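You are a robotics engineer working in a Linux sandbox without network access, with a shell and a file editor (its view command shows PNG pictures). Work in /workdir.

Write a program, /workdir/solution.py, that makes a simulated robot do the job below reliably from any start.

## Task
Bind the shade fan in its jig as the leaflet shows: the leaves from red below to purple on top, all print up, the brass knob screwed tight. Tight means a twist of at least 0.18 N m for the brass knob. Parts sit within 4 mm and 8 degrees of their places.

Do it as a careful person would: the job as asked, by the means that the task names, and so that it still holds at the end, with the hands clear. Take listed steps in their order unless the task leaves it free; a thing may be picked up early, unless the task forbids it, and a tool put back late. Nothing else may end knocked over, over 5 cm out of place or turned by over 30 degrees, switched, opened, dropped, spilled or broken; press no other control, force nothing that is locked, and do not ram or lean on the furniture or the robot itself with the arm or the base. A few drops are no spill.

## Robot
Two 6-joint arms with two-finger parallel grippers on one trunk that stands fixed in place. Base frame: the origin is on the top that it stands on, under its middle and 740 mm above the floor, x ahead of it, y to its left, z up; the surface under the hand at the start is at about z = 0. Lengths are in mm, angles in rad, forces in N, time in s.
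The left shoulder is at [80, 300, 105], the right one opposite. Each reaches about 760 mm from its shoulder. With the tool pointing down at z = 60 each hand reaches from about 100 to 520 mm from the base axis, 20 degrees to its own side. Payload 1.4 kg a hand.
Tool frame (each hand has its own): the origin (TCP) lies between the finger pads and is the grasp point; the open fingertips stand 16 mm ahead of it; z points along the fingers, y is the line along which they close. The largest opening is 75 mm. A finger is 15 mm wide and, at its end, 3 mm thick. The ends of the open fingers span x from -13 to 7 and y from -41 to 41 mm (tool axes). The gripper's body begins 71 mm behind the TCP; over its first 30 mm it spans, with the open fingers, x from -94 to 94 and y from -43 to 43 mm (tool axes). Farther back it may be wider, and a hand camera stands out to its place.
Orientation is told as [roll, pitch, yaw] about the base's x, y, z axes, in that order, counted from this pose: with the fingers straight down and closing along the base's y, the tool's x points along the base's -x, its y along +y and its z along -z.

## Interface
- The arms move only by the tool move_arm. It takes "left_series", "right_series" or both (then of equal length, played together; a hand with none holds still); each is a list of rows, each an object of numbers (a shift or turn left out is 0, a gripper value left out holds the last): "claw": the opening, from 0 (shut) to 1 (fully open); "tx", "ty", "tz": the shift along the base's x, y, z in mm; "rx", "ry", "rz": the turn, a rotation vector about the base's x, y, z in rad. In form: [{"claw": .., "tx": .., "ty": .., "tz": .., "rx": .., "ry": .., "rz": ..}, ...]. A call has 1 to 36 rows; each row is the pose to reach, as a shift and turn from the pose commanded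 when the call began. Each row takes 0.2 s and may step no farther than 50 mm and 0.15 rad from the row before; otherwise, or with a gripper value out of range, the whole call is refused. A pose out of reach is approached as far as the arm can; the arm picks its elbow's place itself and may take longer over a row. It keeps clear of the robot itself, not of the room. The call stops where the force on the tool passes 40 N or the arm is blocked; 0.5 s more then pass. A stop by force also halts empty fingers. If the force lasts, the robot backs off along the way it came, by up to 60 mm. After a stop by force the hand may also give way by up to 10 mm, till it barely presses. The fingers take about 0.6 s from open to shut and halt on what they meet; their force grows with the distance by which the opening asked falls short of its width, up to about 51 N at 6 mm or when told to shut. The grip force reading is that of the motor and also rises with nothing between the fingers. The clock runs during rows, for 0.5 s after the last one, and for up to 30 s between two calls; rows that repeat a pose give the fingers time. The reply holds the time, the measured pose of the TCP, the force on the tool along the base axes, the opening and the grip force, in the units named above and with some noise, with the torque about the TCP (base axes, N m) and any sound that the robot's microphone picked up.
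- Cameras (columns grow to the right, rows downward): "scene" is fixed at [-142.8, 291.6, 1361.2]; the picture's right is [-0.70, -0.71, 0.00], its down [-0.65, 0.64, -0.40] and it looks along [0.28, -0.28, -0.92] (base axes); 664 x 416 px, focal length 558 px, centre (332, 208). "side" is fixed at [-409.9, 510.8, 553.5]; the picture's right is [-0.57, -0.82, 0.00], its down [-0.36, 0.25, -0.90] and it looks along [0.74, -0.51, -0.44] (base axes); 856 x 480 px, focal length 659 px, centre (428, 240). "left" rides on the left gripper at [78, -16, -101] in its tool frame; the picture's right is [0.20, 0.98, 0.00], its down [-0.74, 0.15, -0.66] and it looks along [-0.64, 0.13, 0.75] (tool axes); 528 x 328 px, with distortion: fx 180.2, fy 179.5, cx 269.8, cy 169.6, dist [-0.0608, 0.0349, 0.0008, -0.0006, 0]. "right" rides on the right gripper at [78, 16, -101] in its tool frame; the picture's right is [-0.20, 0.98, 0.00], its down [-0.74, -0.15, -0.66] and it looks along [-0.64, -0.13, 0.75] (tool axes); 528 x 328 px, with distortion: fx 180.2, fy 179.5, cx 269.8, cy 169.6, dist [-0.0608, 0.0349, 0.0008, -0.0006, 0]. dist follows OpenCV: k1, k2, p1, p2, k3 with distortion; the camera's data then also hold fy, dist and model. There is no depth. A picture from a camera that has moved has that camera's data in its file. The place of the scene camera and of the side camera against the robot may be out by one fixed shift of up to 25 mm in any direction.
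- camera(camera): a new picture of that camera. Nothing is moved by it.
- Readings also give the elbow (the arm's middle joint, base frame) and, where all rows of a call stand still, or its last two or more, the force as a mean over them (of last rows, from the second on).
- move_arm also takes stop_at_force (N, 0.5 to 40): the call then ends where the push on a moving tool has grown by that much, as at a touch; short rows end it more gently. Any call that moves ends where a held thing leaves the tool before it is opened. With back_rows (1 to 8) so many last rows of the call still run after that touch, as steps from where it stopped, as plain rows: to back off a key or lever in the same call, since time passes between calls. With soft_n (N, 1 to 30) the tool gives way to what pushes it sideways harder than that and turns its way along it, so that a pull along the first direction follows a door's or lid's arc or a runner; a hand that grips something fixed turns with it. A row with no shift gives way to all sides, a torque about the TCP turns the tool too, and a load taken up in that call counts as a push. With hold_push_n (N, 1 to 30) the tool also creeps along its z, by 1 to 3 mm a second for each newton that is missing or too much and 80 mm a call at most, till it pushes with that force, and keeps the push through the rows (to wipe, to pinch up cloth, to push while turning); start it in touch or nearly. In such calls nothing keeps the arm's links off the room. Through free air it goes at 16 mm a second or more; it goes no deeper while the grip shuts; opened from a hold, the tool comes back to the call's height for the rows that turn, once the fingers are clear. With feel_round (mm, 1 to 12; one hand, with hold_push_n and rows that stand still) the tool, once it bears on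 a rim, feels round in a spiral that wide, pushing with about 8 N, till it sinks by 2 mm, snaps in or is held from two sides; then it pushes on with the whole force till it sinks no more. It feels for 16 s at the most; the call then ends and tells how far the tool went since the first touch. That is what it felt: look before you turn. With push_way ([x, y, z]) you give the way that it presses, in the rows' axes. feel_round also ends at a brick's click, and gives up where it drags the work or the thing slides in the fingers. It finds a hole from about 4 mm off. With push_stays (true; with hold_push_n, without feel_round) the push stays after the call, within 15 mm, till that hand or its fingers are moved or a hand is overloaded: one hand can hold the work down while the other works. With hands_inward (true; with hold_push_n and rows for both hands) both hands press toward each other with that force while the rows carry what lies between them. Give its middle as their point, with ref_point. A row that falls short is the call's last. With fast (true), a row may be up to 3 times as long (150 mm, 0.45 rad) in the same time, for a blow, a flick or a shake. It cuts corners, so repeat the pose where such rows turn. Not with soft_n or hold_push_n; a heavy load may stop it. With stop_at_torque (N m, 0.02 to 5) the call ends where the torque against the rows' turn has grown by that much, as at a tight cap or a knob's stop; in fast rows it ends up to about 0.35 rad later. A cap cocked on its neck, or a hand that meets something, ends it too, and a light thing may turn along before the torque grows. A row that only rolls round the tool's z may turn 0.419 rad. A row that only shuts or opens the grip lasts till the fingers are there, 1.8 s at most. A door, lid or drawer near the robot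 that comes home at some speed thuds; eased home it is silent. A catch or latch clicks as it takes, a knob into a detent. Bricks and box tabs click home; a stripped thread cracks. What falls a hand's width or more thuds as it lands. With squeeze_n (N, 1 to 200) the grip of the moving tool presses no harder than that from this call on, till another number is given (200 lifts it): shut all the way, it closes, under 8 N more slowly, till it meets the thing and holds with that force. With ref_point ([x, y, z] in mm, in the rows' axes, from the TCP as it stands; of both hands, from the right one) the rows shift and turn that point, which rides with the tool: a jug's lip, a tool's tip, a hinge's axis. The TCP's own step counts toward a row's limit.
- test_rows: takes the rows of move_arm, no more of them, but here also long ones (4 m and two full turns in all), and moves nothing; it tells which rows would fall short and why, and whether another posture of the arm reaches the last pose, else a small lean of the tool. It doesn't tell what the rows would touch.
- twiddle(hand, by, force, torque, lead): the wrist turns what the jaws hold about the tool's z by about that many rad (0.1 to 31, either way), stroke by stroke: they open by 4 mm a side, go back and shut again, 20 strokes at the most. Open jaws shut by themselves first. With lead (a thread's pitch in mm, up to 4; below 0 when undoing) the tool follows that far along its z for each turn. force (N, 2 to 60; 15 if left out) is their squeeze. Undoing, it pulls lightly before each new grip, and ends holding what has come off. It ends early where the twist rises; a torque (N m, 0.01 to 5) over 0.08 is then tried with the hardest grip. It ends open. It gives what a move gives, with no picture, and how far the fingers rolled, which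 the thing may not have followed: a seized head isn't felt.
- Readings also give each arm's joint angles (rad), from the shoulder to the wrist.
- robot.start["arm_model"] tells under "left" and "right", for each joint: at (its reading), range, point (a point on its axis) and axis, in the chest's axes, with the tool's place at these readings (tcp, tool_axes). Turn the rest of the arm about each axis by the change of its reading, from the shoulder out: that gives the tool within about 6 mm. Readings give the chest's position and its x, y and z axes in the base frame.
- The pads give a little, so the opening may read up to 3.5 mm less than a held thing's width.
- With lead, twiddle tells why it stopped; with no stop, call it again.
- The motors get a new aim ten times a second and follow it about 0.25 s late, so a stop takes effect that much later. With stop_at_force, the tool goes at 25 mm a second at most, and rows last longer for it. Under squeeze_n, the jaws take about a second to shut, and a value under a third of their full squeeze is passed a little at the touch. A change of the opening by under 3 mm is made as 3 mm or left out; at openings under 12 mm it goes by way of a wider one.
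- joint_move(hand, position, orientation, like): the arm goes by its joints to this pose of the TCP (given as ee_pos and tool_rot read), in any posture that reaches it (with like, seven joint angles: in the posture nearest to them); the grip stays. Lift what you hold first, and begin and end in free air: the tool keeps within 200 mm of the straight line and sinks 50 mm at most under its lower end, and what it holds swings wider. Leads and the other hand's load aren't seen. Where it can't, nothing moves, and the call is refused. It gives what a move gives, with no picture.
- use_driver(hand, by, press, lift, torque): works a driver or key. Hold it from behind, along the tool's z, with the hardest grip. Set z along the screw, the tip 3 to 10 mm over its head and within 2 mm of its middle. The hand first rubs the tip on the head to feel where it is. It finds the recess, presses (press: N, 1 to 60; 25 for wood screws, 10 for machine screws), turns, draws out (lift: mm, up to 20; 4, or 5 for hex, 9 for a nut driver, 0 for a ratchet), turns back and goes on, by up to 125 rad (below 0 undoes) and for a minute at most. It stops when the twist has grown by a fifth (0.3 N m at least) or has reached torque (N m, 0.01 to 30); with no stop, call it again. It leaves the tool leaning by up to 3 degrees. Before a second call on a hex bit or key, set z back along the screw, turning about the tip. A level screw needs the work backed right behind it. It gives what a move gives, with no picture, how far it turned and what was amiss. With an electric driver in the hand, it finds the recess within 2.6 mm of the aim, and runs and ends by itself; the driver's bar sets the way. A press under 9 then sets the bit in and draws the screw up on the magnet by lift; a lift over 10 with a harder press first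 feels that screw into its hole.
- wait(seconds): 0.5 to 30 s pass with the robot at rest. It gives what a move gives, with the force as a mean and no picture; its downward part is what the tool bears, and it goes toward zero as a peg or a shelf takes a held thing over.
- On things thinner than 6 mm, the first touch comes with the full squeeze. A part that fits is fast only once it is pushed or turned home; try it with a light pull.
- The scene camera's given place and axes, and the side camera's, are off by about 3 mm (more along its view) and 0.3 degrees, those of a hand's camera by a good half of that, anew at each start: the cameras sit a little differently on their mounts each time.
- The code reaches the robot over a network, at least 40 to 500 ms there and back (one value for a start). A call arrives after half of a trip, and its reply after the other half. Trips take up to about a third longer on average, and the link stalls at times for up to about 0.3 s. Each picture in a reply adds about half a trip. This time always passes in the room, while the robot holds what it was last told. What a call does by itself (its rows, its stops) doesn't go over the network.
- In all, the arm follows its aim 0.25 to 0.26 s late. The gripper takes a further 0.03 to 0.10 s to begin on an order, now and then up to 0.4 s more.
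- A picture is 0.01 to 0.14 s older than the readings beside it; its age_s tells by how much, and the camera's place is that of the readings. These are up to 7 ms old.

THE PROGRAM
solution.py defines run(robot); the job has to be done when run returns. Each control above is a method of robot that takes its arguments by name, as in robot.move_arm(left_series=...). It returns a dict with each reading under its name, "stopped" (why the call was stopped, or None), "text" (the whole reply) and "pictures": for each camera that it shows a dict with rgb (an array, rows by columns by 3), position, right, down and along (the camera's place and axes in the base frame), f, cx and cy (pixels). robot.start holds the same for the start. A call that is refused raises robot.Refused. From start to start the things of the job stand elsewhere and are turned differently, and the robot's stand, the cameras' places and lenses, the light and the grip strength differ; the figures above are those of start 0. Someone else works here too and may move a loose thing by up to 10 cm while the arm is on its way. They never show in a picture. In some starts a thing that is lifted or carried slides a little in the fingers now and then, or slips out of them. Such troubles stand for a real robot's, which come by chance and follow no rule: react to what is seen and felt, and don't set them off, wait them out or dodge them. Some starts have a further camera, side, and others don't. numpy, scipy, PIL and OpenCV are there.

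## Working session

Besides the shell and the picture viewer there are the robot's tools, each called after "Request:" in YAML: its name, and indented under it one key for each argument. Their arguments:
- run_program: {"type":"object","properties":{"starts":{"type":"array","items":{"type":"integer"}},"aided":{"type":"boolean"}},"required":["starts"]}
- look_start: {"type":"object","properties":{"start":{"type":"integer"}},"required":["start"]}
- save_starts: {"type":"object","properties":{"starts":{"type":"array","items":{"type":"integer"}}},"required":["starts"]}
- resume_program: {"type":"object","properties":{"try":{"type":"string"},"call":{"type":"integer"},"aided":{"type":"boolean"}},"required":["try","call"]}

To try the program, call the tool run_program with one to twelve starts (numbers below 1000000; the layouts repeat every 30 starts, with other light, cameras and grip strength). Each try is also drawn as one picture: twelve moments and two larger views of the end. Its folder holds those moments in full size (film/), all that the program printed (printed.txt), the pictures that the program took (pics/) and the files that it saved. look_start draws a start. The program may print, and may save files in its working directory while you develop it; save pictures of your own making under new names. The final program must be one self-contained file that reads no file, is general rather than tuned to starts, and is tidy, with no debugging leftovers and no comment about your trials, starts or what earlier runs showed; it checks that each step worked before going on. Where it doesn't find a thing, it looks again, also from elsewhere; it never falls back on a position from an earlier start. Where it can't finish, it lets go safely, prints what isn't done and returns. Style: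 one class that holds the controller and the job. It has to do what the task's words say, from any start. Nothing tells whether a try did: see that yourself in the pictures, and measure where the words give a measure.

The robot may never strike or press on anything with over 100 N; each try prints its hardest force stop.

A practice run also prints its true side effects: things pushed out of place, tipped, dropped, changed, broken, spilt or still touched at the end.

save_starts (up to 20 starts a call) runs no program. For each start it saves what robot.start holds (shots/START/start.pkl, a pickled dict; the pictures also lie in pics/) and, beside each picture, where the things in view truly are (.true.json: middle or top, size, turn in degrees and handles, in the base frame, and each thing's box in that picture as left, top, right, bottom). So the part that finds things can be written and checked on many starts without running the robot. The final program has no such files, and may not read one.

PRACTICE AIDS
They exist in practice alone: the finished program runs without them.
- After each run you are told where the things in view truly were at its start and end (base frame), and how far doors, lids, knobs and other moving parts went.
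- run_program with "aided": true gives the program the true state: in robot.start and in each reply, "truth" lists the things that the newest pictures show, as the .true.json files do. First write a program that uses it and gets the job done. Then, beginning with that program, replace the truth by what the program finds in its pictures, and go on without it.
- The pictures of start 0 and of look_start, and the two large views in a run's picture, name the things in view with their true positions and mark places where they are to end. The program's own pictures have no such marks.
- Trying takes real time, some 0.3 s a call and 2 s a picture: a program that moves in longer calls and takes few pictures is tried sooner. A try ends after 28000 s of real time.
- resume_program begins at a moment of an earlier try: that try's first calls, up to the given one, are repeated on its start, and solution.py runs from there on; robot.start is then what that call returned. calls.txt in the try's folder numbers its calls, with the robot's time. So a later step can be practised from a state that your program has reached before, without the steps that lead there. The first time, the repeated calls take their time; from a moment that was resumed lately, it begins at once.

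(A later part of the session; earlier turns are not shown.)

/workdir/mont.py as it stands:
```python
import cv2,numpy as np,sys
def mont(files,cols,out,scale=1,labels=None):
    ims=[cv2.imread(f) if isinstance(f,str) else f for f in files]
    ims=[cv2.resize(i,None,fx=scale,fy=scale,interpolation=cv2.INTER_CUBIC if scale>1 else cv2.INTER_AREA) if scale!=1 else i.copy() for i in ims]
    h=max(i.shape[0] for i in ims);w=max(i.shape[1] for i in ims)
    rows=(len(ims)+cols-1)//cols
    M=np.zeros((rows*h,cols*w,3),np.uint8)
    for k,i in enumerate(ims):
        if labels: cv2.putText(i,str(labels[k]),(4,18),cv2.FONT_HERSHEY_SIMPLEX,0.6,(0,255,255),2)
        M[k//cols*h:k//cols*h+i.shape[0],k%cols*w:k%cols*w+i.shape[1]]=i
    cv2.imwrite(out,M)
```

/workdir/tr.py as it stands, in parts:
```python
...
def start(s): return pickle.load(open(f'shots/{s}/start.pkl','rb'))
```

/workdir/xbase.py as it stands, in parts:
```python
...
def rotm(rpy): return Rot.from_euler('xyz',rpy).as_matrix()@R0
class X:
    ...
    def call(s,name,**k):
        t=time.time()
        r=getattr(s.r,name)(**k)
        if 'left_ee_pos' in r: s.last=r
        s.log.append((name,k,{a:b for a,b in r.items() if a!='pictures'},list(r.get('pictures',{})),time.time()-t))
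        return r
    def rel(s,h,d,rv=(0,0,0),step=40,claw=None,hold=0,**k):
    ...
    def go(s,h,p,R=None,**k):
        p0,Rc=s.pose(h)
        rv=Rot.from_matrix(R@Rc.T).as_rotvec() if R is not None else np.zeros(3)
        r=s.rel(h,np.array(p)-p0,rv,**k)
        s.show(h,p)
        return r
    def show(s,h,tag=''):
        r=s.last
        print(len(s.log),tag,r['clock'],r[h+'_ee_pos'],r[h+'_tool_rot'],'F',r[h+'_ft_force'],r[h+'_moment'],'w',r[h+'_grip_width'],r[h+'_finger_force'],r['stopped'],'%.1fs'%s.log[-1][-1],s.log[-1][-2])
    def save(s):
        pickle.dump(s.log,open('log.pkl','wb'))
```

Request:
run_program:
  starts: [0]
  aided: true

```text
start 0: the program ran to its end; ended at 17 s after 14 calls; force stops 0; side effects: none; picture: runs/004_start0/film.png
truly, at the start (base frame, mm): binding jig middle [237.0, -124.0, 32.0], turned 168.0 degrees; back cover middle [452.0, -86.0, 36.0], turned -94.0 degrees; red shade leaf middle [352.0, 118.0, 16.0], turned -93.0 degrees; orange shade leaf middle [362.0, -383.0, 16.0], turned -110.0 degrees; yellow shade leaf middle [223.0, -331.0, 16.0], turned -109.0 degrees; green shade leaf middle [278.0, 121.0, 16.0], turned -91.0 degrees; teal shade leaf middle [130.0, 126.0, 16.0], turned -90.0 degrees; blue shade leaf middle [293.0, -357.0, 16.0], turned -114.0 degrees; purple shade leaf middle [431.0, -409.0, 16.0], turned -112.0 degrees; front cover middle [204.0, 123.0, 16.0], turned -94.0 degrees; brass knob middle [328.0, 0.0, 7.0], turned -60.0 degrees; leaf rest middle [327.0, -370.0, 7.0], turned -111.0 degrees; tape cuttings box middle [575.0, 335.0, 35.0], turned -90.0 degrees; cover rest middle [452.0, -86.0, 7.0], turned -94.0 degrees; leaf rest middle [241.0, 122.0,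 7.0], turned -92.0 degrees; leaflet middle [612.0, -141.0, 133.0], turned -91.0 degrees
truly, at the end (base frame, mm): binding jig middle [237.0, -124.0, 32.0], turned 168.0 degrees; back cover middle [452.0, -86.0, 36.0], turned -94.0 degrees; red shade leaf middle [352.0, 118.0, 16.0], turned -93.0 degrees; orange shade leaf middle [362.0, -383.0, 16.0], turned -110.0 degrees; yellow shade leaf middle [223.0, -331.0, 16.0], turned -109.0 degrees; green shade leaf middle [278.0, 121.0, 16.0], turned -91.0 degrees; teal shade leaf middle [130.0, 126.0, 16.0], turned -90.0 degrees; blue shade leaf middle [293.0, -357.0, 16.0], turned -114.0 degrees; purple shade leaf middle [431.0, -409.0, 16.0], turned -112.0 degrees; front cover middle [204.0, 123.0, 16.0], turned -94.0 degrees; brass knob middle [328.0, 0.0, 7.0], turned -60.0 degrees; leaf rest middle [327.0, -370.0, 7.0], turned -111.0 degrees; tape cuttings box middle [575.0, 335.0, 35.0], turned -90.0 degrees; leaf rest middle [241.0, 122.0, 7.0], turned -92.0 degrees; cover rest middle [452.0, -86.0, 7.0], turned -94.0 degrees; dye lot cards box middle [615.0, -465.0, 30.0], turned -90.0 degrees
, 'tilt': 0, 'foot_top_z': [14.0, 18.0]}, {'name': 'brass knob', 'centre': [328.0, 0.0, 7.0], 'size': [28.0, 28.0, 13.0], 'yaw': -60.0, 'tilt': 0, 'foot_top_z': [0.0, 13.0]}, {'name': 'leaf rest', 'centre': [327.0, -370.0, 7.0], 'size': [130.0, 290.0, 14.0], 'yaw': -111.0, 'tilt': 0, 'foot_top_z': [0.0, 14.0]}, {'name': 'tape cuttings box', 'centre': [575.0, 335.0, 35.0], 'size': [220.0, 200.0, 70.0], 'yaw': -90.0, 'tilt': 0, 'foot_top_z': [0.0, 70.0]}, {'name': 'leaf rest', 'centre': [241.0, 122.0, 7.0], 'size': [130.0, 290.0, 14.0], 'yaw': -92.0, 'tilt': 0, 'foot_top_z': [0.0, 14.0]}, {'name': 'cover rest', 'centre':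 [452.0, -86.0, 7.0], 'size': [130.0, 50.0, 14.0], 'yaw': -94.0, 'tilt': 0, 'foot_top_z': [0.0, 14.0]}, {'name': 'leaflet', 'centre': [612.0, -141.0, 133.0], 'size': [420.0, 193.0, 265.0], 'yaw': -91.0, 'tilt': 0, 'foot_top_z': [0.0, 265.0]}], 'pictures': {}}
3 (300, -135, 130) 2.6 [303.8, -131.8, 128.9] [0.0, 0.017, 0.0] F [1.6, 1.3, 0.5] [0.01, 0.02, -0.02] w 75.0 0.0 None 1.7s []
4 (300, -135, 130) 3.5 [299.3, -135.0, 129.8] [-0.002, 0.0, 0.002] F [1.7, 2.4, 1.7] [0.0, 0.04, 0.03] w 75.0 0.0 None 0.9s []
dict_keys(['stopped', 'text', 'taken', 'truth', 'pictures']) taken
6 (240, -125, 100) 4.6 [239.0, -126.0, 102.8] [0.004, -0.002, -0.003] F [1.9, 2.2, 1.1] [-0.04, 0.02, 0.02] w 75.0 0.0 None 1.0s []
8 (240, -125, 100) 7.5 [239.7, -127.5, 98.6] [-0.002, -0.007, 1.39] F [0.2, 0.4, 0.8] [0.01, 0.02, -0.04] w 75.0 0.2 None 2.8s []
10 (300, -360, 100) 9.6 [297.7, -359.5, 99.8] [-0.005, 0.002, 1.211] F [-1.1, -0.2, -0.8] [-0.03, -0.03, -0.02] w 75.0 0.0 None 2.0s []
12 (305, -330, 50) 14.9 [306.2, -330.1, 49.3] [-0.005, -0.002, -1.895] F [1.6, -1.0, 0.3] [0.02, -0.01, -0.01] w 75.0 0.1 None 4.9s []
clock: 16.7
left_ee_pos: [397.5, 294.5, 112.4]
left_tool_rot: [-0.009, 0.012, 0.002]
left_ft_force: [-0.2, -0.4, 0.1]
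left_mean force: [0.18, -0.2, 0.03]
left_moment: [0.0, 0.01, -0.02]
left_grip_width: 75.0
left_finger_force: 0.2
left_joint angles: [0.01, 0.44, 0.0, 1.339, 1.375, 1.562, 0.012]
left_elbow: [191.9, 299.0, 343.9]
right_ee_pos: [306.1, -329.8, 49.3]
right_tool_rot: [-0.005, -0.002, -1.894]
right_ft_force: [1.0, -0.5, 0.7]
right_mean force: [1.05, -0.27, 0.41]
right_moment: [0.0, 0.01, 0.0]
right_grip_width: 75.0
right_finger_force: 0.0
right_joint angles: [-0.298, -0.058, 0.0, 2.187, 1.019, 1.573, 1.597]
right_elbow: [64.0, -301.0, 369.1]
chest position: [-0.2, -0.1, 105.0]
chest axes: [[1.0, 0.0, 0.0], [0.0, 1.0, 0.0], [0.0, 0.0, 1.0]]
```

```bash
cd /workdir; ls -R runs/004_start0 | head -60; cut -c1-300 runs/004_start0/printed.txt | head -60; cat runs/004_start0/calls.txt | cut -c1-200
```

```text
runs/004_start0:
calls.txt
film
film.png
log.pkl
pics
printed.txt
solution.py

runs/004_start0/film:
00_0s.png
01_0s.png
02_7s.png
03_7s.png
04_7s.png
05_7s.png
06_15s.png
07_15s.png
08_15s.png
09_15s.png
10_17s.png
11_17s.png

runs/004_start0/pics:
000_left.json
000_left.png
000_right.json
000_right.png
000_scene.json
000_scene.png
000_side.json
000_side.png
005_right.json
005_right.png
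007_right.json
007_right.png
010_right.json
010_right.png
012_right.json
012_right.png
015_right.json
015_right.png
/workdir/runs/004_start0 ['Refused', 'start']
dict_keys(['stopped', 'text', 'clock', 'left_ee_pos', 'left_tool_rot', 'left_ft_force', 'left_moment', 'left_grip_width', 'left_finger_force', 'left_joint angles', 'left_elbow', 'right_ee_pos', 'right_tool_rot', 'right_ft_force', 'right_moment', 'right_grip_width', 'right_finger_force', 'right_joint
clock: 0.8
left_ee_pos: [397.5, 294.5, 112.4]
left_tool_rot: [-0.009, 0.012, 0.002]
left_ft_force: [-0.5, 0.5, 0.4]
left_moment: [0.01, -0.03, -0.01]
left_grip_width: 75.0
left_finger_force: 0.1
left_joint angles: [0.01, 0.44, 0.0, 1.339, 1.375, 1.562, 0.012]
left_elbow: [191.9, 299.0, 343.9]
right_ee_pos: [395.4, -295.3, 144.5]
right_tool_rot: [0.009, 0.028, -0.002]
right_ft_force: [-1.5, -0.3, -0.5]
right_moment: [0.03, 0.01, 0.0]
right_grip_width: 75.0
right_finger_force: 0.0
right_joint angles: [0.009, 0.461, 0.0, 1.183, 1.527, 1.562, 0.01]
right_elbow: [197.2, -299.0, 340.9]
right hand out of reach, approached as far as the arm can: row 1 (row 1: joint 4 at its end (1 is at the shoulder); short by 5.0 mm and 0.0 rad)
right joints allow a turn about the tool's z of: [2.094, -2.094]
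chest position: [-0.2, -0.1, 105.0]
chest axes: [[1.0, 0.0, 0.0], [0.0, 1.0, 0.0], [0.0, 0.0, 1.0]]
dict_keys(['stopped', 'text', 'clock', 'left_ee_pos', 'left_tool_rot', 'left_ft_force', 'left_moment', 'left_grip_width', 'left_finger_force', 'left_joint angles', 'left_elbow', 'right_ee_pos', 'right_tool_rot', 'right_ft_force', 'right_moment', 'right_grip_width', 'right_finger_force', 'right_joint
1  0.8 [395.4, -295.3, 144.5] [0.009, 0.028, -0.002] F [-1.5, -0.3, -0.5] [0.03, 0.01, 0.0] w 75.0 0.0 None 0.9s []
{'stopped': None, 'text': 'right hand would fall short: row 1, 2, 3 (row 1: joint 4 at its end (1 is at the shoulder); short by 39.0 mm and 0.0 rad; no clear posture reaches the last pose from here)', 'right hand would fall short': 'row 1, 2, 3 (row 1: joint 4 at its end (1 is at the shoulder); shor
3 (300, -135, 130) 2.6 [303.8, -131.8, 128.9] [0.0, 0.017, 0.0] F [1.6, 1.3, 0.5] [0.01, 0.02, -0.02] w 75.0 0.0 None 1.7s []
4 (300, -135, 130) 3.5 [299.3, -135.0, 129.8] [-0.002, 0.0, 0.002] F [1.7, 2.4, 1.7] [0.0, 0.04, 0.03] w 75.0 0.0 None 0.9s []
dict_keys(['stopped', 'text', 'taken', 'truth', 'pictures']) taken
6 (240, -125, 100) 4.6 [239.0, -126.0, 102.8] [0.004, -0.002, -0.003] F [1.9, 2.2, 1.1] [-0.04, 0.02, 0.02] w 75.0 0.0 None 1.0s []
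8 (240, -125, 100) 7.5 [239.7, -127.5, 98.6] [-0.002, -0.007, 1.39] F [0.2, 0.4, 0.8] [0.01, 0.02, -0.04] w 75.0 0.2 None 2.8s []
10 (300, -360, 100) 9.6 [297.7, -359.5, 99.8] [-0.005, 0.002, 1.211] F [-1.1, -0.2, -0.8] [-0.03, -0.03, -0.02] w 75.0 0.0 None 2.0s []
12 (305, -330, 50) 14.9 [306.2, -330.1, 49.3] [-0.005, -0.002, -1.895] F [1.6, -1.0, 0.3] [0.02, -0.01, -0.01] w 75.0 0.1 None 4.9s []
clock: 16.7
left_ee_pos: [397.5, 294.5, 112.4]
left_tool_rot: [-0.009, 0.012, 0.002]
left_ft_force: [-0.2, -0.4, 0.1]
left_mean force: [0.18, -0.2, 0.03]
left_moment: [0.0, 0.01, -0.02]
left_grip_width: 75.0
left_finger_force: 0.2
left_joint angles: [0.01, 0.44, 0.0, 1.339, 1.375, 1.562, 0.012]
left_elbow: [191.9, 299.0, 343.9]
right_ee_pos: [306.1, -329.8, 49.3]
right_tool_rot: [-0.005, -0.002, -1.894]
right_ft_force: [1.0, -0.5, 0.7]
right_mean force: [1.05, -0.27, 0.41]
right_moment: [0.0, 0.01, 0.0]
right_grip_width: 75.0
right_finger_force: 0.0
right_joint angles: [-0.298, -0.058, 0.0, 2.187, 1.019, 1.573, 1.597]
right_elbow: [64.0, -301.0, 369.1]
chest position: [-0.2, -0.1, 105.0]
chest axes: [[1.0, 0.0, 0.0], [0.0, 1.0, 0.0], [0.0, 0.0, 1.0]]
1 0.8 s move_arm
2 0.9 s test_rows
3 2.6 s move_arm
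4 3.5 s move_arm
5 3.5 s camera
6 4.6 s move_arm
7 4.7 s camera
8 7.5 s move_arm
9 7.6 s camera
10 9.6 s move_arm
11 9.7 s camera
12 14.9 s move_arm
13 15.0 s camera
14 16.7 s wait
```

```bash
cd /workdir; python3 -c "
from mont import *
d='runs/004_start0/pics/'
mont([d+f'{k:03d}_right.png' for k in (5,7,10,12,15)][:4],2,'v/a.png',1.8)
mont([d+f'{k:03d}_right.png' for k in (15,)],1,'v/b.png',3)
"
```

```text
(no output)
```

View /workdir/v/a.png

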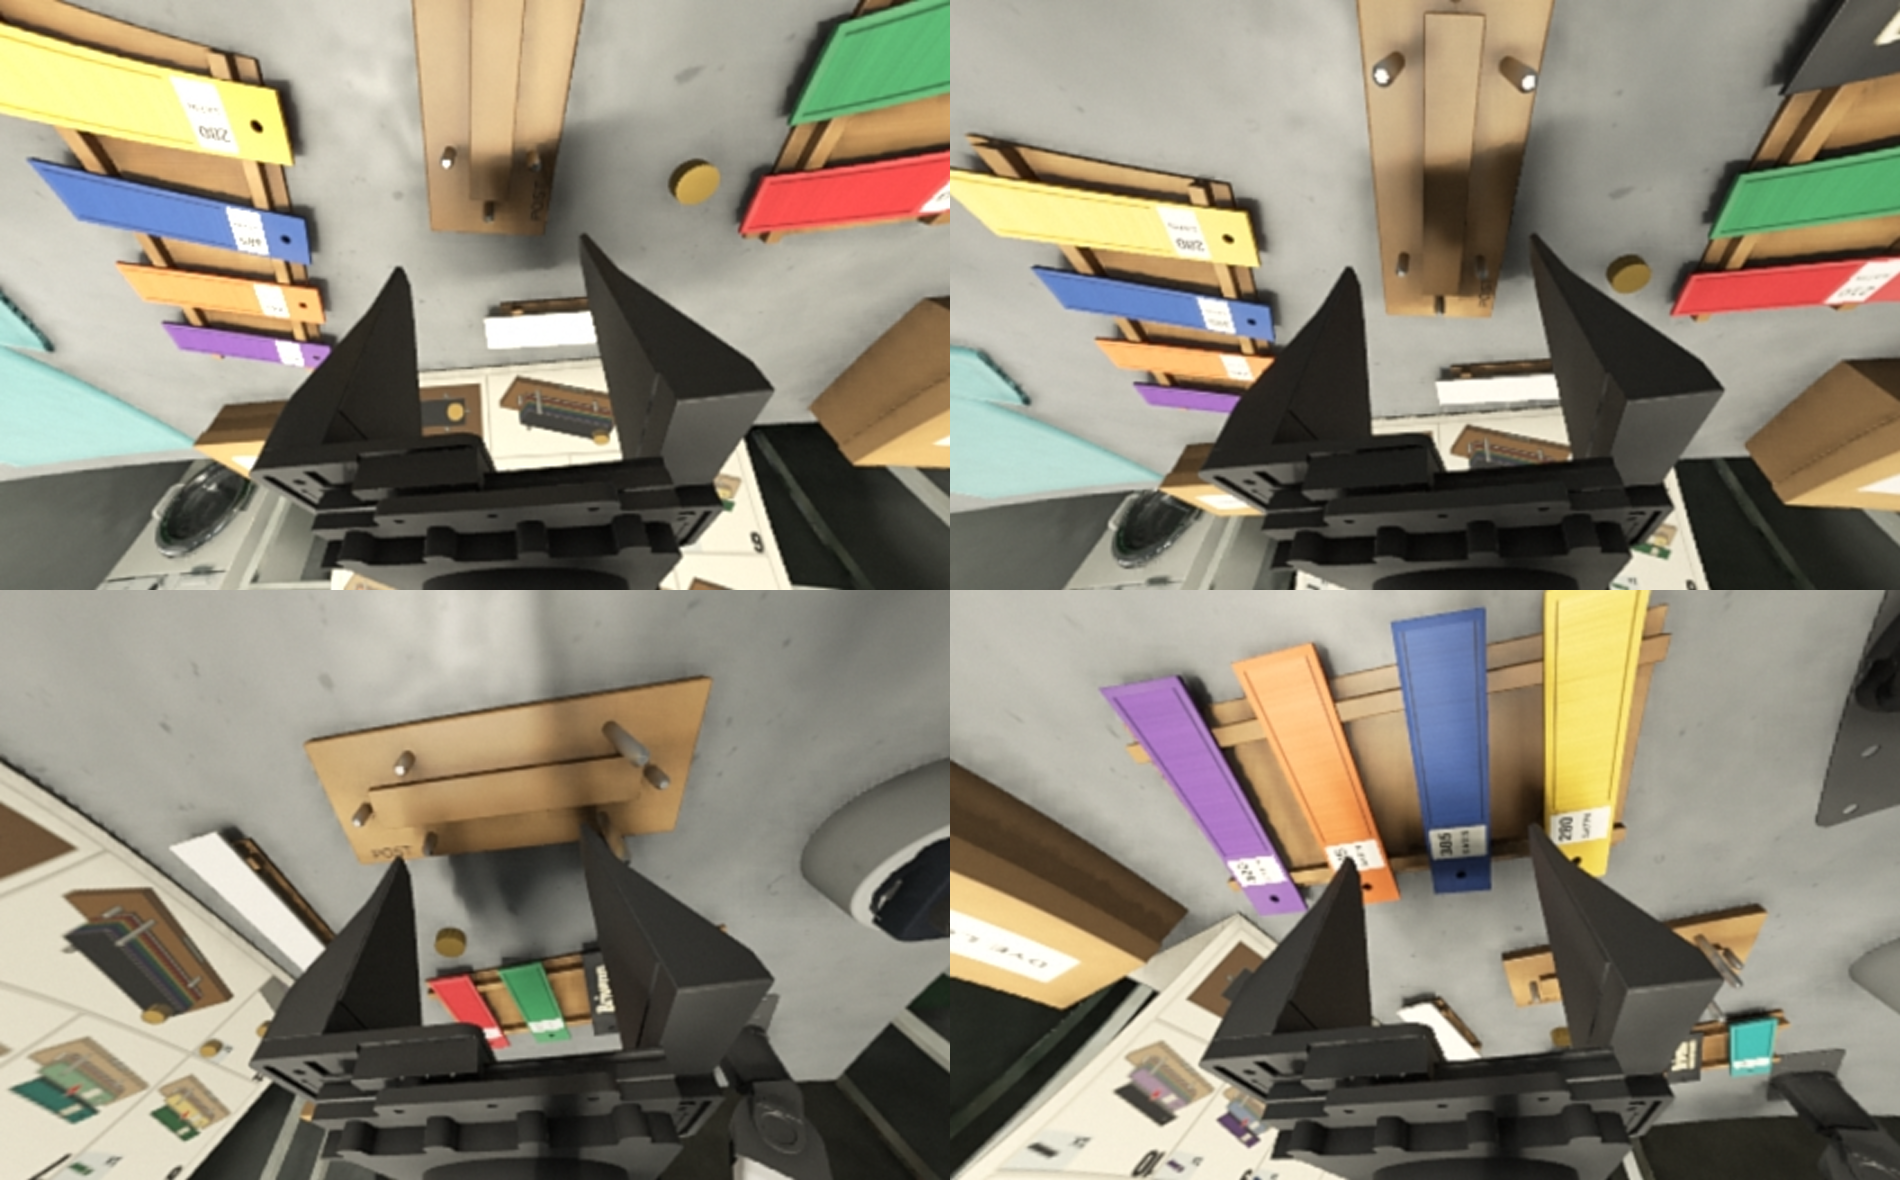

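View /workdir/v/b.png

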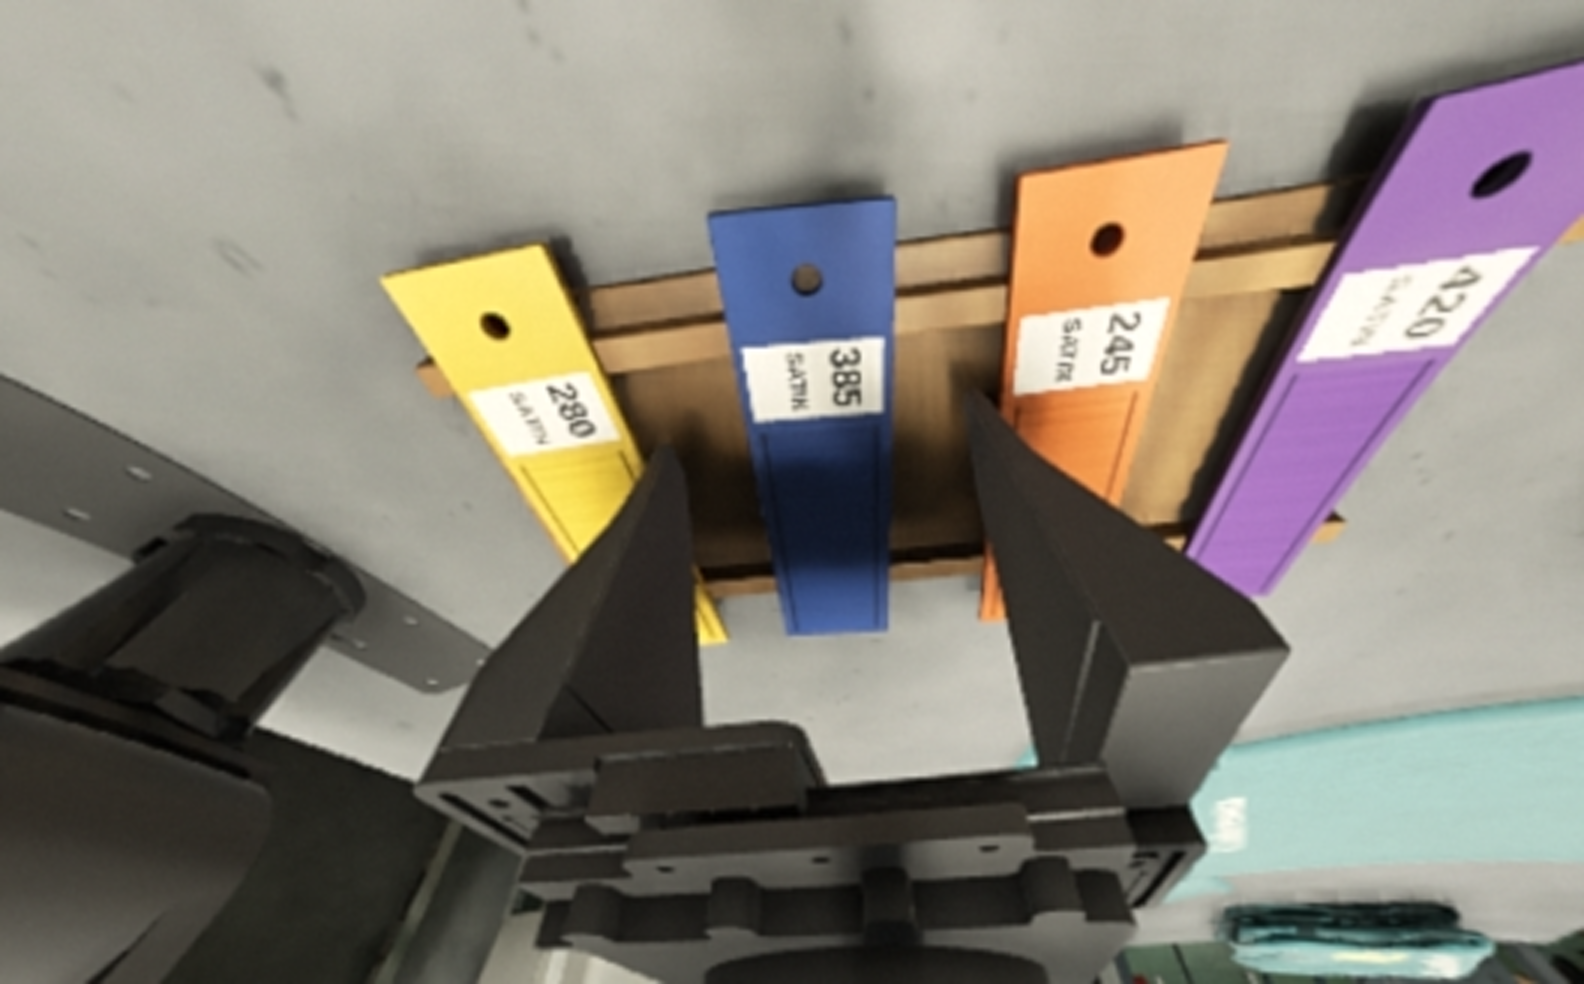

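```bash
cd /workdir; cat > kin.py <<'E'
import numpy as np
from scipy.spatial.transform import Rotation as Rot
class Kin:
    def __init__(s,m,chest):
        idx=[0,1,3,4,5,6]
        s.at=np.array(m['at'])[idx]; s.rng=np.array(m['range'])[idx]
        s.pt=np.array(m['point'])[idx]+chest; s.ax=np.array(m['axis'])[idx]; s.ax/=np.linalg.norm(s.ax,axis=1)[:,None]
        s.tcp=np.array(m['tcp'])+chest; s.R=np.array(m['tool_axes']).T
    def fk(s,q):
        R=np.eye(3);t=np.zeros(3);A=[];P=[]
        for i in range(6):
            A.append(R@s.ax[i]);P.append(R@s.pt[i]+t)
            r=Rot.from_rotvec(s.ax[i]*(q[i]-s.at[i])).as_matrix()
            t=t+R@(s.pt[i]-r@s.pt[i]);R=R@r
        return R@s.tcp+t,R@s.R,np.array(A),np.array(P)
E
python3 -c "
from kin import *;from tr import *;from xbase import rotm
d=start(0);K=Kin(d['arm_model']['right'],np.array([0,0,105.]))
for n,k,r,p,t in pickle.load(open('runs/004_start0/log.pkl','rb')):
    if 'right_ee_pos' in r:
        q=np.array(r['right_joint angles'])[[0,1,3,4,5,6]]
        p,R,A,P=K.fk(q)
        print(q,np.round(p-r['right_ee_pos'],1),np.round(Rot.from_matrix(R@rotm(r['right_tool_rot']).T).as_rotvec(),4))
for h in('left','right'):
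  K=Kin(d['arm_model'][h],np.array([0,0,105.]))
  sg=1
  p,R,A,P=K.fk([0,0,np.pi/2,np.pi/2,np.pi/2,0]);print(h,p.round(1),R.round(3),A.round(3),P.round(1),sep='\n')
"
cat xbase.py > solution.py; cat >> solution.py <<'E'
def run(robot):
    x=X(robot)
    h='right'
    def look(p,rpy):
        x.go(h,p,rotm(rpy)); x.call('camera',camera='right')
    look((300,-135,130),[0,0,0])
    look((330,-140,90),[0,0,-0.2])
    look((260,-130,90),[0,0,-0.2])
    look((240,-80,85),[0,0,1.37])
    look((240,-170,85),[0,0,-1.77])
    look((240,-125,85),[0,0.5,-1.77])
    look((290,-135,85),[0,0.5,-1.77])
    look((440,-90,110),[0,0,-1.0])
    look((452,-60,85),[0,0,-1.0])
    look((452,-20,85),[0,0,1.5])
    look((452,-20,85),[0,0,0.5])
    look((430,-30,85),[0,0.4,0.5])
    look((328,-10,85),[0,0,0.5])
    look((328,-5,45),[0,0,0.5])
    look((300,-135,100),[0,0,0])
    for ax in range(3):
        for st in (1,1,1,1,1,-1,-1,-1,-1,-1,-1,-1,-1,1,1,1):
            d=np.zeros(3);d[ax]=st*0.7
            x.rel(h,d);x.show(h,d)
            if ax==1: x.call('camera',camera='right')
    x.save()
E
```

```text
[0.009 0.461 1.183 1.527 1.562 0.01 ] [-0.3  0.2  0. ] [-0.0006  0.0015  0.0012]
[0.525 0.248 1.532 1.375 1.562 0.525] [0.2 0.3 0.3] [ 0.0008 -0.001   0.0001]
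[0.529 0.215 1.569 1.36  1.573 0.525] [-0.1 -0.  -0.3] [-0.0012  0.001   0.0022]
[0.661 0.042 1.871 1.225 1.569 0.665] [ 0.1  0.  -0.1] [-0.0005  0.0003 -0.0008]
[ 0.855  0.052  1.876  1.206  1.569 -0.534] [-0.2  0.2 -0. ] [ 0.0003 -0.0004 -0.0008]
[-0.07  -0.068  1.991  1.213  1.574 -1.281] [ 0.2 -0.   0.2] [-0.     -0.0013  0.0002]
[-0.298 -0.058  2.187  1.019  1.573  1.597] [-0.3  0.2 -0. ] [-0.      0.0015  0.0002]
[-0.298 -0.058  2.187  1.019  1.573  1.597] [-0.2 -0.1 -0. ] [-0.      0.0015 -0.0008]
left
[281.  300.  188.8]
[[-1.  0.  0.]
 [ 0.  1.  0.]
 [-0. -0. -1.]]
[[ 0.  0. -1.]
 [ 0.  1.  0.]
 [ 0.  1.  0.]
 [ 0.  1.  0.]
 [ 1. -0.  0.]
 [-0. -0.  1.]]
[[ 60.  300.   64.1]
 [ 80.  300.  105. ]
 [ 79.9 300.  369. ]
 [324.9 299.9 429.1]
 [364.5 300.  355.1]
 [325.  300.  319.8]]
right
[ 280.9 -300.   188.7]
[[-1. -0. -0.]
 [-0.  1. -0.]
 [ 0. -0. -1.]]
[[ 0.  0.  1.]
 [-0.  1.  0.]
 [-0.  1. -0.]
 [-0.  1.  0.]
 [-1. -0.  0.]
 [-0. -0. -1.]]
[[  60.  -300.    64.1]
 [  80.  -300.   105. ]
 [  80.  -299.9  369. ]
 [ 325.  -299.9  429. ]
 [ 364.5 -300.   355. ]
 [ 325.  -300.   319.7]]
```

Request:
run_program:
  starts: [0]

```text
start 0: the program ran to its end; ended at 67 s after 94 calls; force stops 0; side effects: none; picture: runs/005_start0/film.png
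truly, at the start (base frame, mm): binding jig middle [237.0, -124.0, 32.0], turned 168.0 degrees; back cover middle [452.0, -86.0, 36.0], turned -94.0 degrees; red shade leaf middle [352.0, 118.0, 16.0], turned -93.0 degrees; orange shade leaf middle [362.0, -383.0, 16.0], turned -110.0 degrees; yellow shade leaf middle [223.0, -331.0, 16.0], turned -109.0 degrees; green shade leaf middle [278.0, 121.0, 16.0], turned -91.0 degrees; teal shade leaf middle [130.0, 126.0, 16.0], turned -90.0 degrees; blue shade leaf middle [293.0, -357.0, 16.0], turned -114.0 degrees; purple shade leaf middle [431.0, -409.0, 16.0], turned -112.0 degrees; front cover middle [204.0, 123.0, 16.0], turned -94.0 degrees; brass knob middle [328.0, 0.0, 7.0], turned -60.0 degrees; leaf rest middle [327.0, -370.0, 7.0], turned -111.0 degrees; tape cuttings box middle [575.0, 335.0, 35.0], turned -90.0 degrees; cover rest middle [452.0, -86.0, 7.0], turned -94.0 degrees; leaf rest middle [241.0, 122.0, 7.0], turned -92.0 degrees; leaflet middle [612.0, -141.0, 133.0], turned -91.0 degrees
truly, at the end (base frame, mm): binding jig middle [237.0, -124.0, 32.0], turned 168.0 degrees; back cover middle [447.0, -41.0, 36.0], turned -39.0 degrees; red shade leaf middle [352.0, 118.0, 16.0], turned -93.0 degrees; orange shade leaf middle [362.0, -383.0, 16.0], turned -110.0 degrees; yellow shade leaf middle [223.0, -331.0, 16.0], turned -109.0 degrees; green shade leaf middle [278.0, 121.0, 16.0], turned -91.0 degrees; teal shade leaf middle [130.0, 126.0, 16.0], turned -90.0 degrees; blue shade leaf middle [293.0, -357.0, 16.0], turned -114.0 degrees; purple shade leaf middle [431.0, -409.0, 16.0], turned -112.0 degrees; front cover middle [204.0, 123.0, 16.0], turned -94.0 degrees; brass knob middle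 [328.0, 0.0, 7.0], turned -60.0 degrees; cover rest middle [452.0, -86.0, 7.0], turned -94.0 degrees; tape cuttings box middle [575.0, 335.0, 35.0], turned -90.0 degrees; leaf rest middle [327.0, -370.0, 7.0], turned -111.0 degrees; leaf rest middle [241.0, 122.0, 7.0], turned -92.0 degrees; leaflet middle [612.0, -141.0, 133.0], turned -91.0 degrees
 ] 52.0 [296.8, -137.3, 100.2] [-0.002, -0.005, 0.005] F [1.0, 0.7, 0.1] [0.01, 0.0, 0.02] w 75.0 0.0 None 0.8s []
75 [0.  0.7 0. ] 53.0 [296.8, -137.3, 100.3] [-0.002, -0.005, 0.005] F [-0.2, -0.1, 0.5] [0.02, -0.04, -0.01] w 75.0 0.1 None 0.8s []
77 [0.  0.7 0. ] 53.9 [296.8, -137.1, 100.2] [-0.002, -0.005, 0.005] F [-0.3, 0.4, 0.2] [0.01, 0.02, -0.02] w 75.0 0.0 None 1.0s []
79 [0.  0.  0.7] 54.8 [296.6, -137.1, 100.3] [-0.003, -0.005, 0.005] F [0.8, -0.6, 0.0] [-0.04, 0.0, 0.02] w 75.0 0.1 None 0.8s []
80 [0.  0.  0.7] 55.6 [296.0, -137.4, 100.7] [-0.003, -0.004, 0.005] F [-0.5, -1.9, -1.3] [0.05, -0.04, -0.05] w 75.0 0.1 None 0.8s []
81 [0.  0.  0.7] 56.4 [296.2, -137.5, 100.6] [-0.003, -0.004, 0.005] F [-0.1, -0.1, -0.3] [-0.01, 0.02, -0.01] w 75.0 0.1 None 0.7s []
82 [0.  0.  0.7] 57.2 [296.2, -137.4, 100.6] [-0.003, -0.004, 0.005] F [-0.2, -0.2, -1.1] [0.0, -0.02, -0.01] w 75.0 0.0 None 0.8s []
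83 [0.  0.  0.7] 57.9 [295.6, -138.3, 100.6] [-0.005, 0.0, 0.005] F [-0.4, -0.2, -0.8] [0.02, -0.03, 0.0] w 75.0 0.1 None 1.3s []
84 [ 0.   0.  -0.7] 58.7 [295.3, -138.1, 100.7] [-0.005, 0.0, 0.005] F [0.2, 0.3, -0.3] [0.04, 0.0, 0.01] w 75.0 0.0 None 0.8s []
85 [ 0.   0.  -0.7] 59.6 [295.3, -138.0, 100.7] [-0.005, 0.0, 0.005] F [0.2, 0.1, -0.7] [0.05, -0.03, 0.03] w 75.0 0.0 None 0.8s []
86 [ 0.   0.  -0.7] 60.4 [295.3, -137.8, 100.7] [-0.005, 0.0, 0.005] F [-0.2, 0.7, -0.1] [0.02, 0.0, 0.02] w 75.0 0.0 None 0.8s []
87 [ 0.   0.  -0.7] 61.2 [295.1, -137.7, 100.7] [-0.005, 0.0, 0.007] F [0.2, -0.2, -0.7] [0.05, 0.01, 0.04] w 75.0 0.0 None 0.8s []
88 [ 0.   0.  -0.7] 62.1 [295.5, -138.0, 100.6] [-0.005, -0.002, 0.005] F [-0.1, 0.2, 0.2] [-0.01, 0.0, 0.01] w 75.0 0.0 None 0.8s []
89 [ 0.   0.  -0.7] 62.8 [295.9, -138.0, 100.7] [-0.005, -0.002, 0.005] F [0.9, 0.3, 1.1] [0.01, 0.01, -0.02] w 75.0 0.1 None 0.7s []
90 [ 0.   0.  -0.7] 63.6 [295.9, -138.1, 100.6] [-0.005, -0.002, 0.005] F [0.2, 1.1, 0.0] [0.01, 0.02, -0.01] w 75.0 0.1 None 1.4s []
91 [ 0.   0.  -0.7] 64.4 [296.1, -137.9, 99.8] [-0.003, -0.004, 0.005] F [0.9, 0.4, 0.2] [-0.01, 0.01, -0.01] w 75.0 0.0 None 0.7s []
92 [0.  0.  0.7] 65.2 [295.9, -137.8, 99.7] [-0.003, -0.004, 0.005] F [1.1, 1.2, 1.0] [-0.01, 0.06, -0.02] w 75.0 0.0 None 0.8s []
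93 [0.  0.  0.7] 66.0 [295.6, -137.6, 99.8] [-0.003, -0.004, 0.005] F [1.8, 1.7, 0.0] [-0.03, 0.02, 0.01] w 75.0 0.1 None 0.9s []
94 [0.  0.  0.7] 66.8 [295.8, -137.8, 99.8] [-0.003, -0.002, 0.005] F [0.4, 0.4, -0.2] [-0.02, 0.04, -0.04] w 75.0 0.0 None 0.7s []
```

```bash
cd /workdir; cut -c1-170 runs/005_start0/printed.txt | head -48; python3 -c "
from mont import *
import glob
F=sorted(glob.glob('runs/005_start0/pics/*_right.png'))[1:15]
mont(F,4,'v/a.png',0.95,[f[-13:-10] for f in F])
"
```

```text
1 (300, -135, 130) 1.6 [302.6, -135.0, 127.8] [0.002, 0.009, 0.0] F [0.4, -0.2, 0.3] [0.05, 0.04, 0.02] w 75.0 0.0 None 1.4s []
3 (330, -140, 90) 2.8 [326.5, -135.0, 95.3] [0.009, -0.011, -0.189] F [-0.7, -0.1, -0.3] [0.03, -0.01, 0.06] w 75.0 0.1 None 1.0s []
5 (260, -130, 90) 3.9 [263.7, -132.3, 85.5] [-0.009, 0.01, -0.209] F [-0.3, -0.5, 0.4] [0.04, 0.05, 0.01] w 75.0 0.2 None 1.0s []
7 (240, -80, 85) 7.1 [236.8, -84.7, 86.0] [-0.002, -0.001, 1.356] F [-0.1, -0.5, 0.7] [-0.01, 0.03, -0.02] w 75.0 0.0 None 2.9s []
9 (240, -170, 85) 12.5 [243.1, -162.1, 85.9] [0.007, -0.003, -1.575] F [-0.7, 0.6, -0.3] [0.01, 0.0, -0.01] w 75.0 0.0 None 4.9s []
11 (240, -125, 85) 13.6 [242.9, -151.9, 85.5] [0.005, 0.18, -1.644] F [0.4, 1.5, 0.6] [-0.02, -0.02, 0.02] w 75.0 0.0 None 1.0s []
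13 (290, -135, 85) 14.9 [288.2, -135.8, 87.7] [0.011, 0.503, -1.763] F [1.2, 0.4, 1.3] [0.0, 0.0, -0.01] w 75.0 0.0 None 1.2s []
15 (440, -90, 110) 17.3 [440.6, -89.8, 109.7] [-0.002, 0.012, -1.018] F [-2.9, -1.6, -0.6] [0.0, 0.0, -0.01] w 75.0 0.1 None 2.1s []
17 (452, -60, 85) 18.4 [451.1, -61.3, 87.8] [0.0, 0.0, -0.99] F [-4.1, -2.2, -1.1] [0.01, -0.02, 0.04] w 75.0 0.0 None 1.0s []
19 (452, -20, 85) 19.5 [450.3, -58.6, 85.6] [0.007, -0.003, -0.794] F [-2.9, -0.2, -0.3] [-0.01, 0.01, -0.03] w 75.0 0.0 None 1.3s []
21 (452, -20, 85) 20.4 [450.3, -56.9, 84.5] [0.01, -0.011, -0.723] F [-0.2, 0.2, 0.0] [-0.01, -0.01, -0.03] w 75.0 0.1 None 0.9s []
23 (430, -30, 85) 21.4 [449.1, -56.6, 84.0] [0.009, -0.008, -0.698] F [-1.1, -1.1, 0.2] [-0.02, 0.03, -0.01] w 75.0 0.1 None 0.8s []
25 (328, -10, 85) 23.9 [328.2, -8.2, 75.8] [-0.005, 0.018, 0.497] F [2.0, 1.1, -0.1] [-0.01, 0.0, -0.01] w 75.0 0.1 None 2.5s []
27 (328, -5, 45) 24.8 [331.3, -2.3, 48.8] [0.0, -0.01, 0.504] F [1.4, 2.8, 0.7] [0.01, 0.01, -0.02] w 75.0 0.0 None 0.8s []
29 (300, -135, 100) 26.3 [297.3, -135.1, 99.8] [-0.002, -0.009, 0.017] F [2.0, 1.8, 1.8] [-0.02, 0.02, 0.0] w 75.0 0.2 None 1.4s []
31 [0.7 0.  0. ] 27.2 [296.6, -136.8, 98.9] [-0.003, -0.003, 0.012] F [0.5, 0.5, 0.3] [-0.01, -0.01, 0.0] w 75.0 0.2 None 0.8s []
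32 [0.7 0.  0. ] 28.0 [297.3, -137.4, 98.9] [-0.004, -0.004, 0.008] F [-0.1, -0.6, -0.5] [0.01, 0.01, 0.02] w 75.0 0.0 None 0.7s []
33 [0.7 0.  0. ] 28.8 [297.3, -137.4, 98.9] [-0.004, -0.004, 0.008] F [0.7, 0.6, 0.3] [-0.03, -0.01, -0.02] w 75.0 0.1 None 0.8s []
34 [0.7 0.  0. ] 29.6 [297.3, -137.3, 99.0] [-0.004, -0.004, 0.008] F [-0.1, -0.3, -0.6] [0.01, -0.01, -0.04] w 75.0 0.1 None 0.7s []
35 [0.7 0.  0. ] 30.4 [297.7, -137.7, 99.0] [-0.004, -0.004, 0.007] F [-0.9, 0.7, 0.3] [0.01, -0.03, -0.05] w 75.0 0.1 None 1.3s []
36 [-0.7  0.   0. ] 31.1 [297.6, -137.7, 99.0] [-0.004, -0.004, 0.007] F [-0.4, -0.2, 0.5] [0.02, -0.01, -0.01] w 75.0 0.1 None 0.7s []
37 [-0.7  0.   0. ] 31.9 [297.7, -137.7, 99.0] [-0.004, -0.004, 0.007] F [0.0, -0.2, -0.8] [-0.02, 0.0, -0.03] w 75.0 0.1 None 0.8s []
38 [-0.7  0.   0. ] 32.7 [297.3, -137.9, 99.2] [-0.004, -0.002, 0.007] F [-1.0, 0.8, -0.3] [0.02, -0.02, -0.01] w 75.0 0.1 None 0.7s []
39 [-0.7  0.   0. ] 33.5 [297.1, -138.0, 99.3] [-0.004, -0.004, 0.007] F [0.2, -0.3, 0.0] [0.02, -0.03, 0.01] w 75.0 0.0 None 0.8s []
40 [-0.7  0.   0. ] 34.3 [296.9, -137.5, 99.3] [-0.004, -0.004, 0.008] F [-0.5, 0.6, -0.4] [-0.01, -0.05, 0.04] w 75.0 0.1 None 0.7s []
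41 [-0.7  0.   0. ] 35.1 [296.8, -137.6, 99.3] [-0.004, -0.004, 0.008] F [0.4, 0.3, 0.8] [0.04, 0.0, 0.02] w 75.0 0.1 None 0.7s []
42 [-0.7  0.   0. ] 35.9 [296.7, -137.3, 99.7] [-0.004, -0.004, 0.01] F [0.5, 1.2, 0.6] [0.03, 0.0, 0.02] w 75.0 0.1 None 1.3s []
43 [-0.7  0.   0. ] 36.7 [296.7, -137.3, 99.7] [-0.004, -0.004, 0.01] F [1.3, 0.7, -0.1] [-0.02, 0.0, 0.03] w 75.0 0.0 None 0.7s []
44 [0.7 0.  0. ] 37.5 [296.6, -137.2, 99.7] [-0.004, -0.006, 0.01] F [1.3, -0.5, 0.4] [0.01, 0.0, 0.03] w 75.0 0.0 None 0.8s []
45 [0.7 0.  0. ] 38.2 [296.7, -137.4, 99.6] [-0.004, -0.004, 0.008] F [0.6, 0.5, 0.3] [-0.04, -0.05, 0.02] w 75.0 0.0 None 0.8s []
46 [0.7 0.  0. ] 39.0 [296.8, -137.4, 99.7] [-0.004, -0.006, 0.008] F [-0.2, 0.3, 0.9] [0.0, -0.02, 0.02] w 75.0 0.1 None 0.7s []
47 [0.  0.7 0. ] 39.8 [296.6, -137.1, 99.6] [-0.004, -0.006, 0.01] F [0.5, 1.3, 0.7] [0.02, 0.02, 0.0] w 75.0 0.0 None 0.7s []
49 [0.  0.7 0. ] 40.7 [296.3, -136.6, 99.8] [-0.004, -0.004, 0.008] F [0.5, -0.2, -0.2] [0.01, -0.01, 0.04] w 75.0 0.0 None 0.8s []
51 [0.  0.7 0. ] 41.6 [296.4, -136.6, 99.8] [-0.004, -0.004, 0.008] F [-0.3, 0.2, -0.8] [-0.01, -0.03, 0.01] w 75.0 0.0 None 0.8s []
53 [0.  0.7 0. ] 42.7 [296.1, -136.1, 99.8] [-0.004, -0.006, 0.008] F [0.2, -0.3, 0.1] [-0.01, -0.04, 0.0] w 75.0 0.0 None 0.8s []
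55 [0.  0.7 0. ] 43.6 [295.9, -136.0, 99.6] [-0.004, -0.006, 0.008] F [0.6, -0.2, 0.4] [0.02, 0.0, 0.01] w 75.0 0.1 None 0.8s []
57 [ 0.  -0.7  0. ] 44.5 [296.0, -136.0, 99.6] [-0.004, -0.006, 0.008] F [-0.1, 0.2, 0.2] [0.01, -0.02, 0.01] w 75.0 0.0 None 0.8s []
59 [ 0.  -0.7  0. ] 45.6 [296.2, -136.4, 99.7] [-0.004, -0.006, 0.007] F [0.7, -0.3, 0.0] [-0.01, -0.01, -0.01] w 75.0 0.1 None 1.0s []
61 [ 0.  -0.7  0. ] 46.5 [296.3, -136.6, 99.8] [-0.004, -0.006, 0.007] F [-0.2, 0.5, 0.3] [-0.02, -0.05, -0.01] w 75.0 0.0 None 0.9s []
63 [ 0.  -0.7  0. ] 47.5 [296.6, -137.1, 99.8] [-0.003, -0.005, 0.005] F [0.6, 0.5, 0.6] [0.02, -0.04, -0.01] w 75.0 0.0 None 0.8s []
65 [ 0.  -0.7  0. ] 48.4 [296.8, -137.1, 99.9] [-0.003, -0.005, 0.004] F [0.6, 1.3, -0.1] [0.03, -0.02, 0.0] w 75.0 0.1 None 0.8s []
67 [ 0.  -0.7  0. ] 49.3 [296.9, -137.2, 99.9] [-0.003, -0.005, 0.004] F [0.2, -0.7, 0.2] [0.0, 0.01, -0.02] w 75.0 0.0 None 0.8s []
69 [ 0.  -0.7  0. ] 50.2 [296.8, -137.2, 100.3] [-0.002, -0.005, 0.004] F [0.5, -0.1, 0.4] [0.0, -0.04, -0.03] w 75.0 0.0 None 0.8s []
71 [ 0.  -0.7  0. ] 51.1 [296.9, -137.5, 100.3] [-0.002, -0.005, 0.004] F [0.6, -0.6, -0.2] [-0.02, -0.01, -0.02] w 75.0 0.1 None 0.8s []
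73 [0.  0.7 0. ] 52.0 [296.8, -137.3, 100.2] [-0.002, -0.005, 0.005] F [1.0, 0.7, 0.1] [0.01, 0.0, 0.02] w 75.0 0.0 None 0.8s []
75 [0.  0.7 0. ] 53.0 [296.8, -137.3, 100.3] [-0.002, -0.005, 0.005] F [-0.2, -0.1, 0.5] [0.02, -0.04, -0.01] w 75.0 0.1 None 0.8s []
77 [0.  0.7 0. ] 53.9 [296.8, -137.1, 100.2] [-0.002, -0.005, 0.005] F [-0.3, 0.4, 0.2] [0.01, 0.02, -0.02] w 75.0 0.0 None 1.0s []
79 [0.  0.  0.7] 54.8 [296.6, -137.1, 100.3] [-0.003, -0.005, 0.005] F [0.8, -0.6, 0.0] [-0.04, 0.0, 0.02] w 75.0 0.1 None 0.8s []
```

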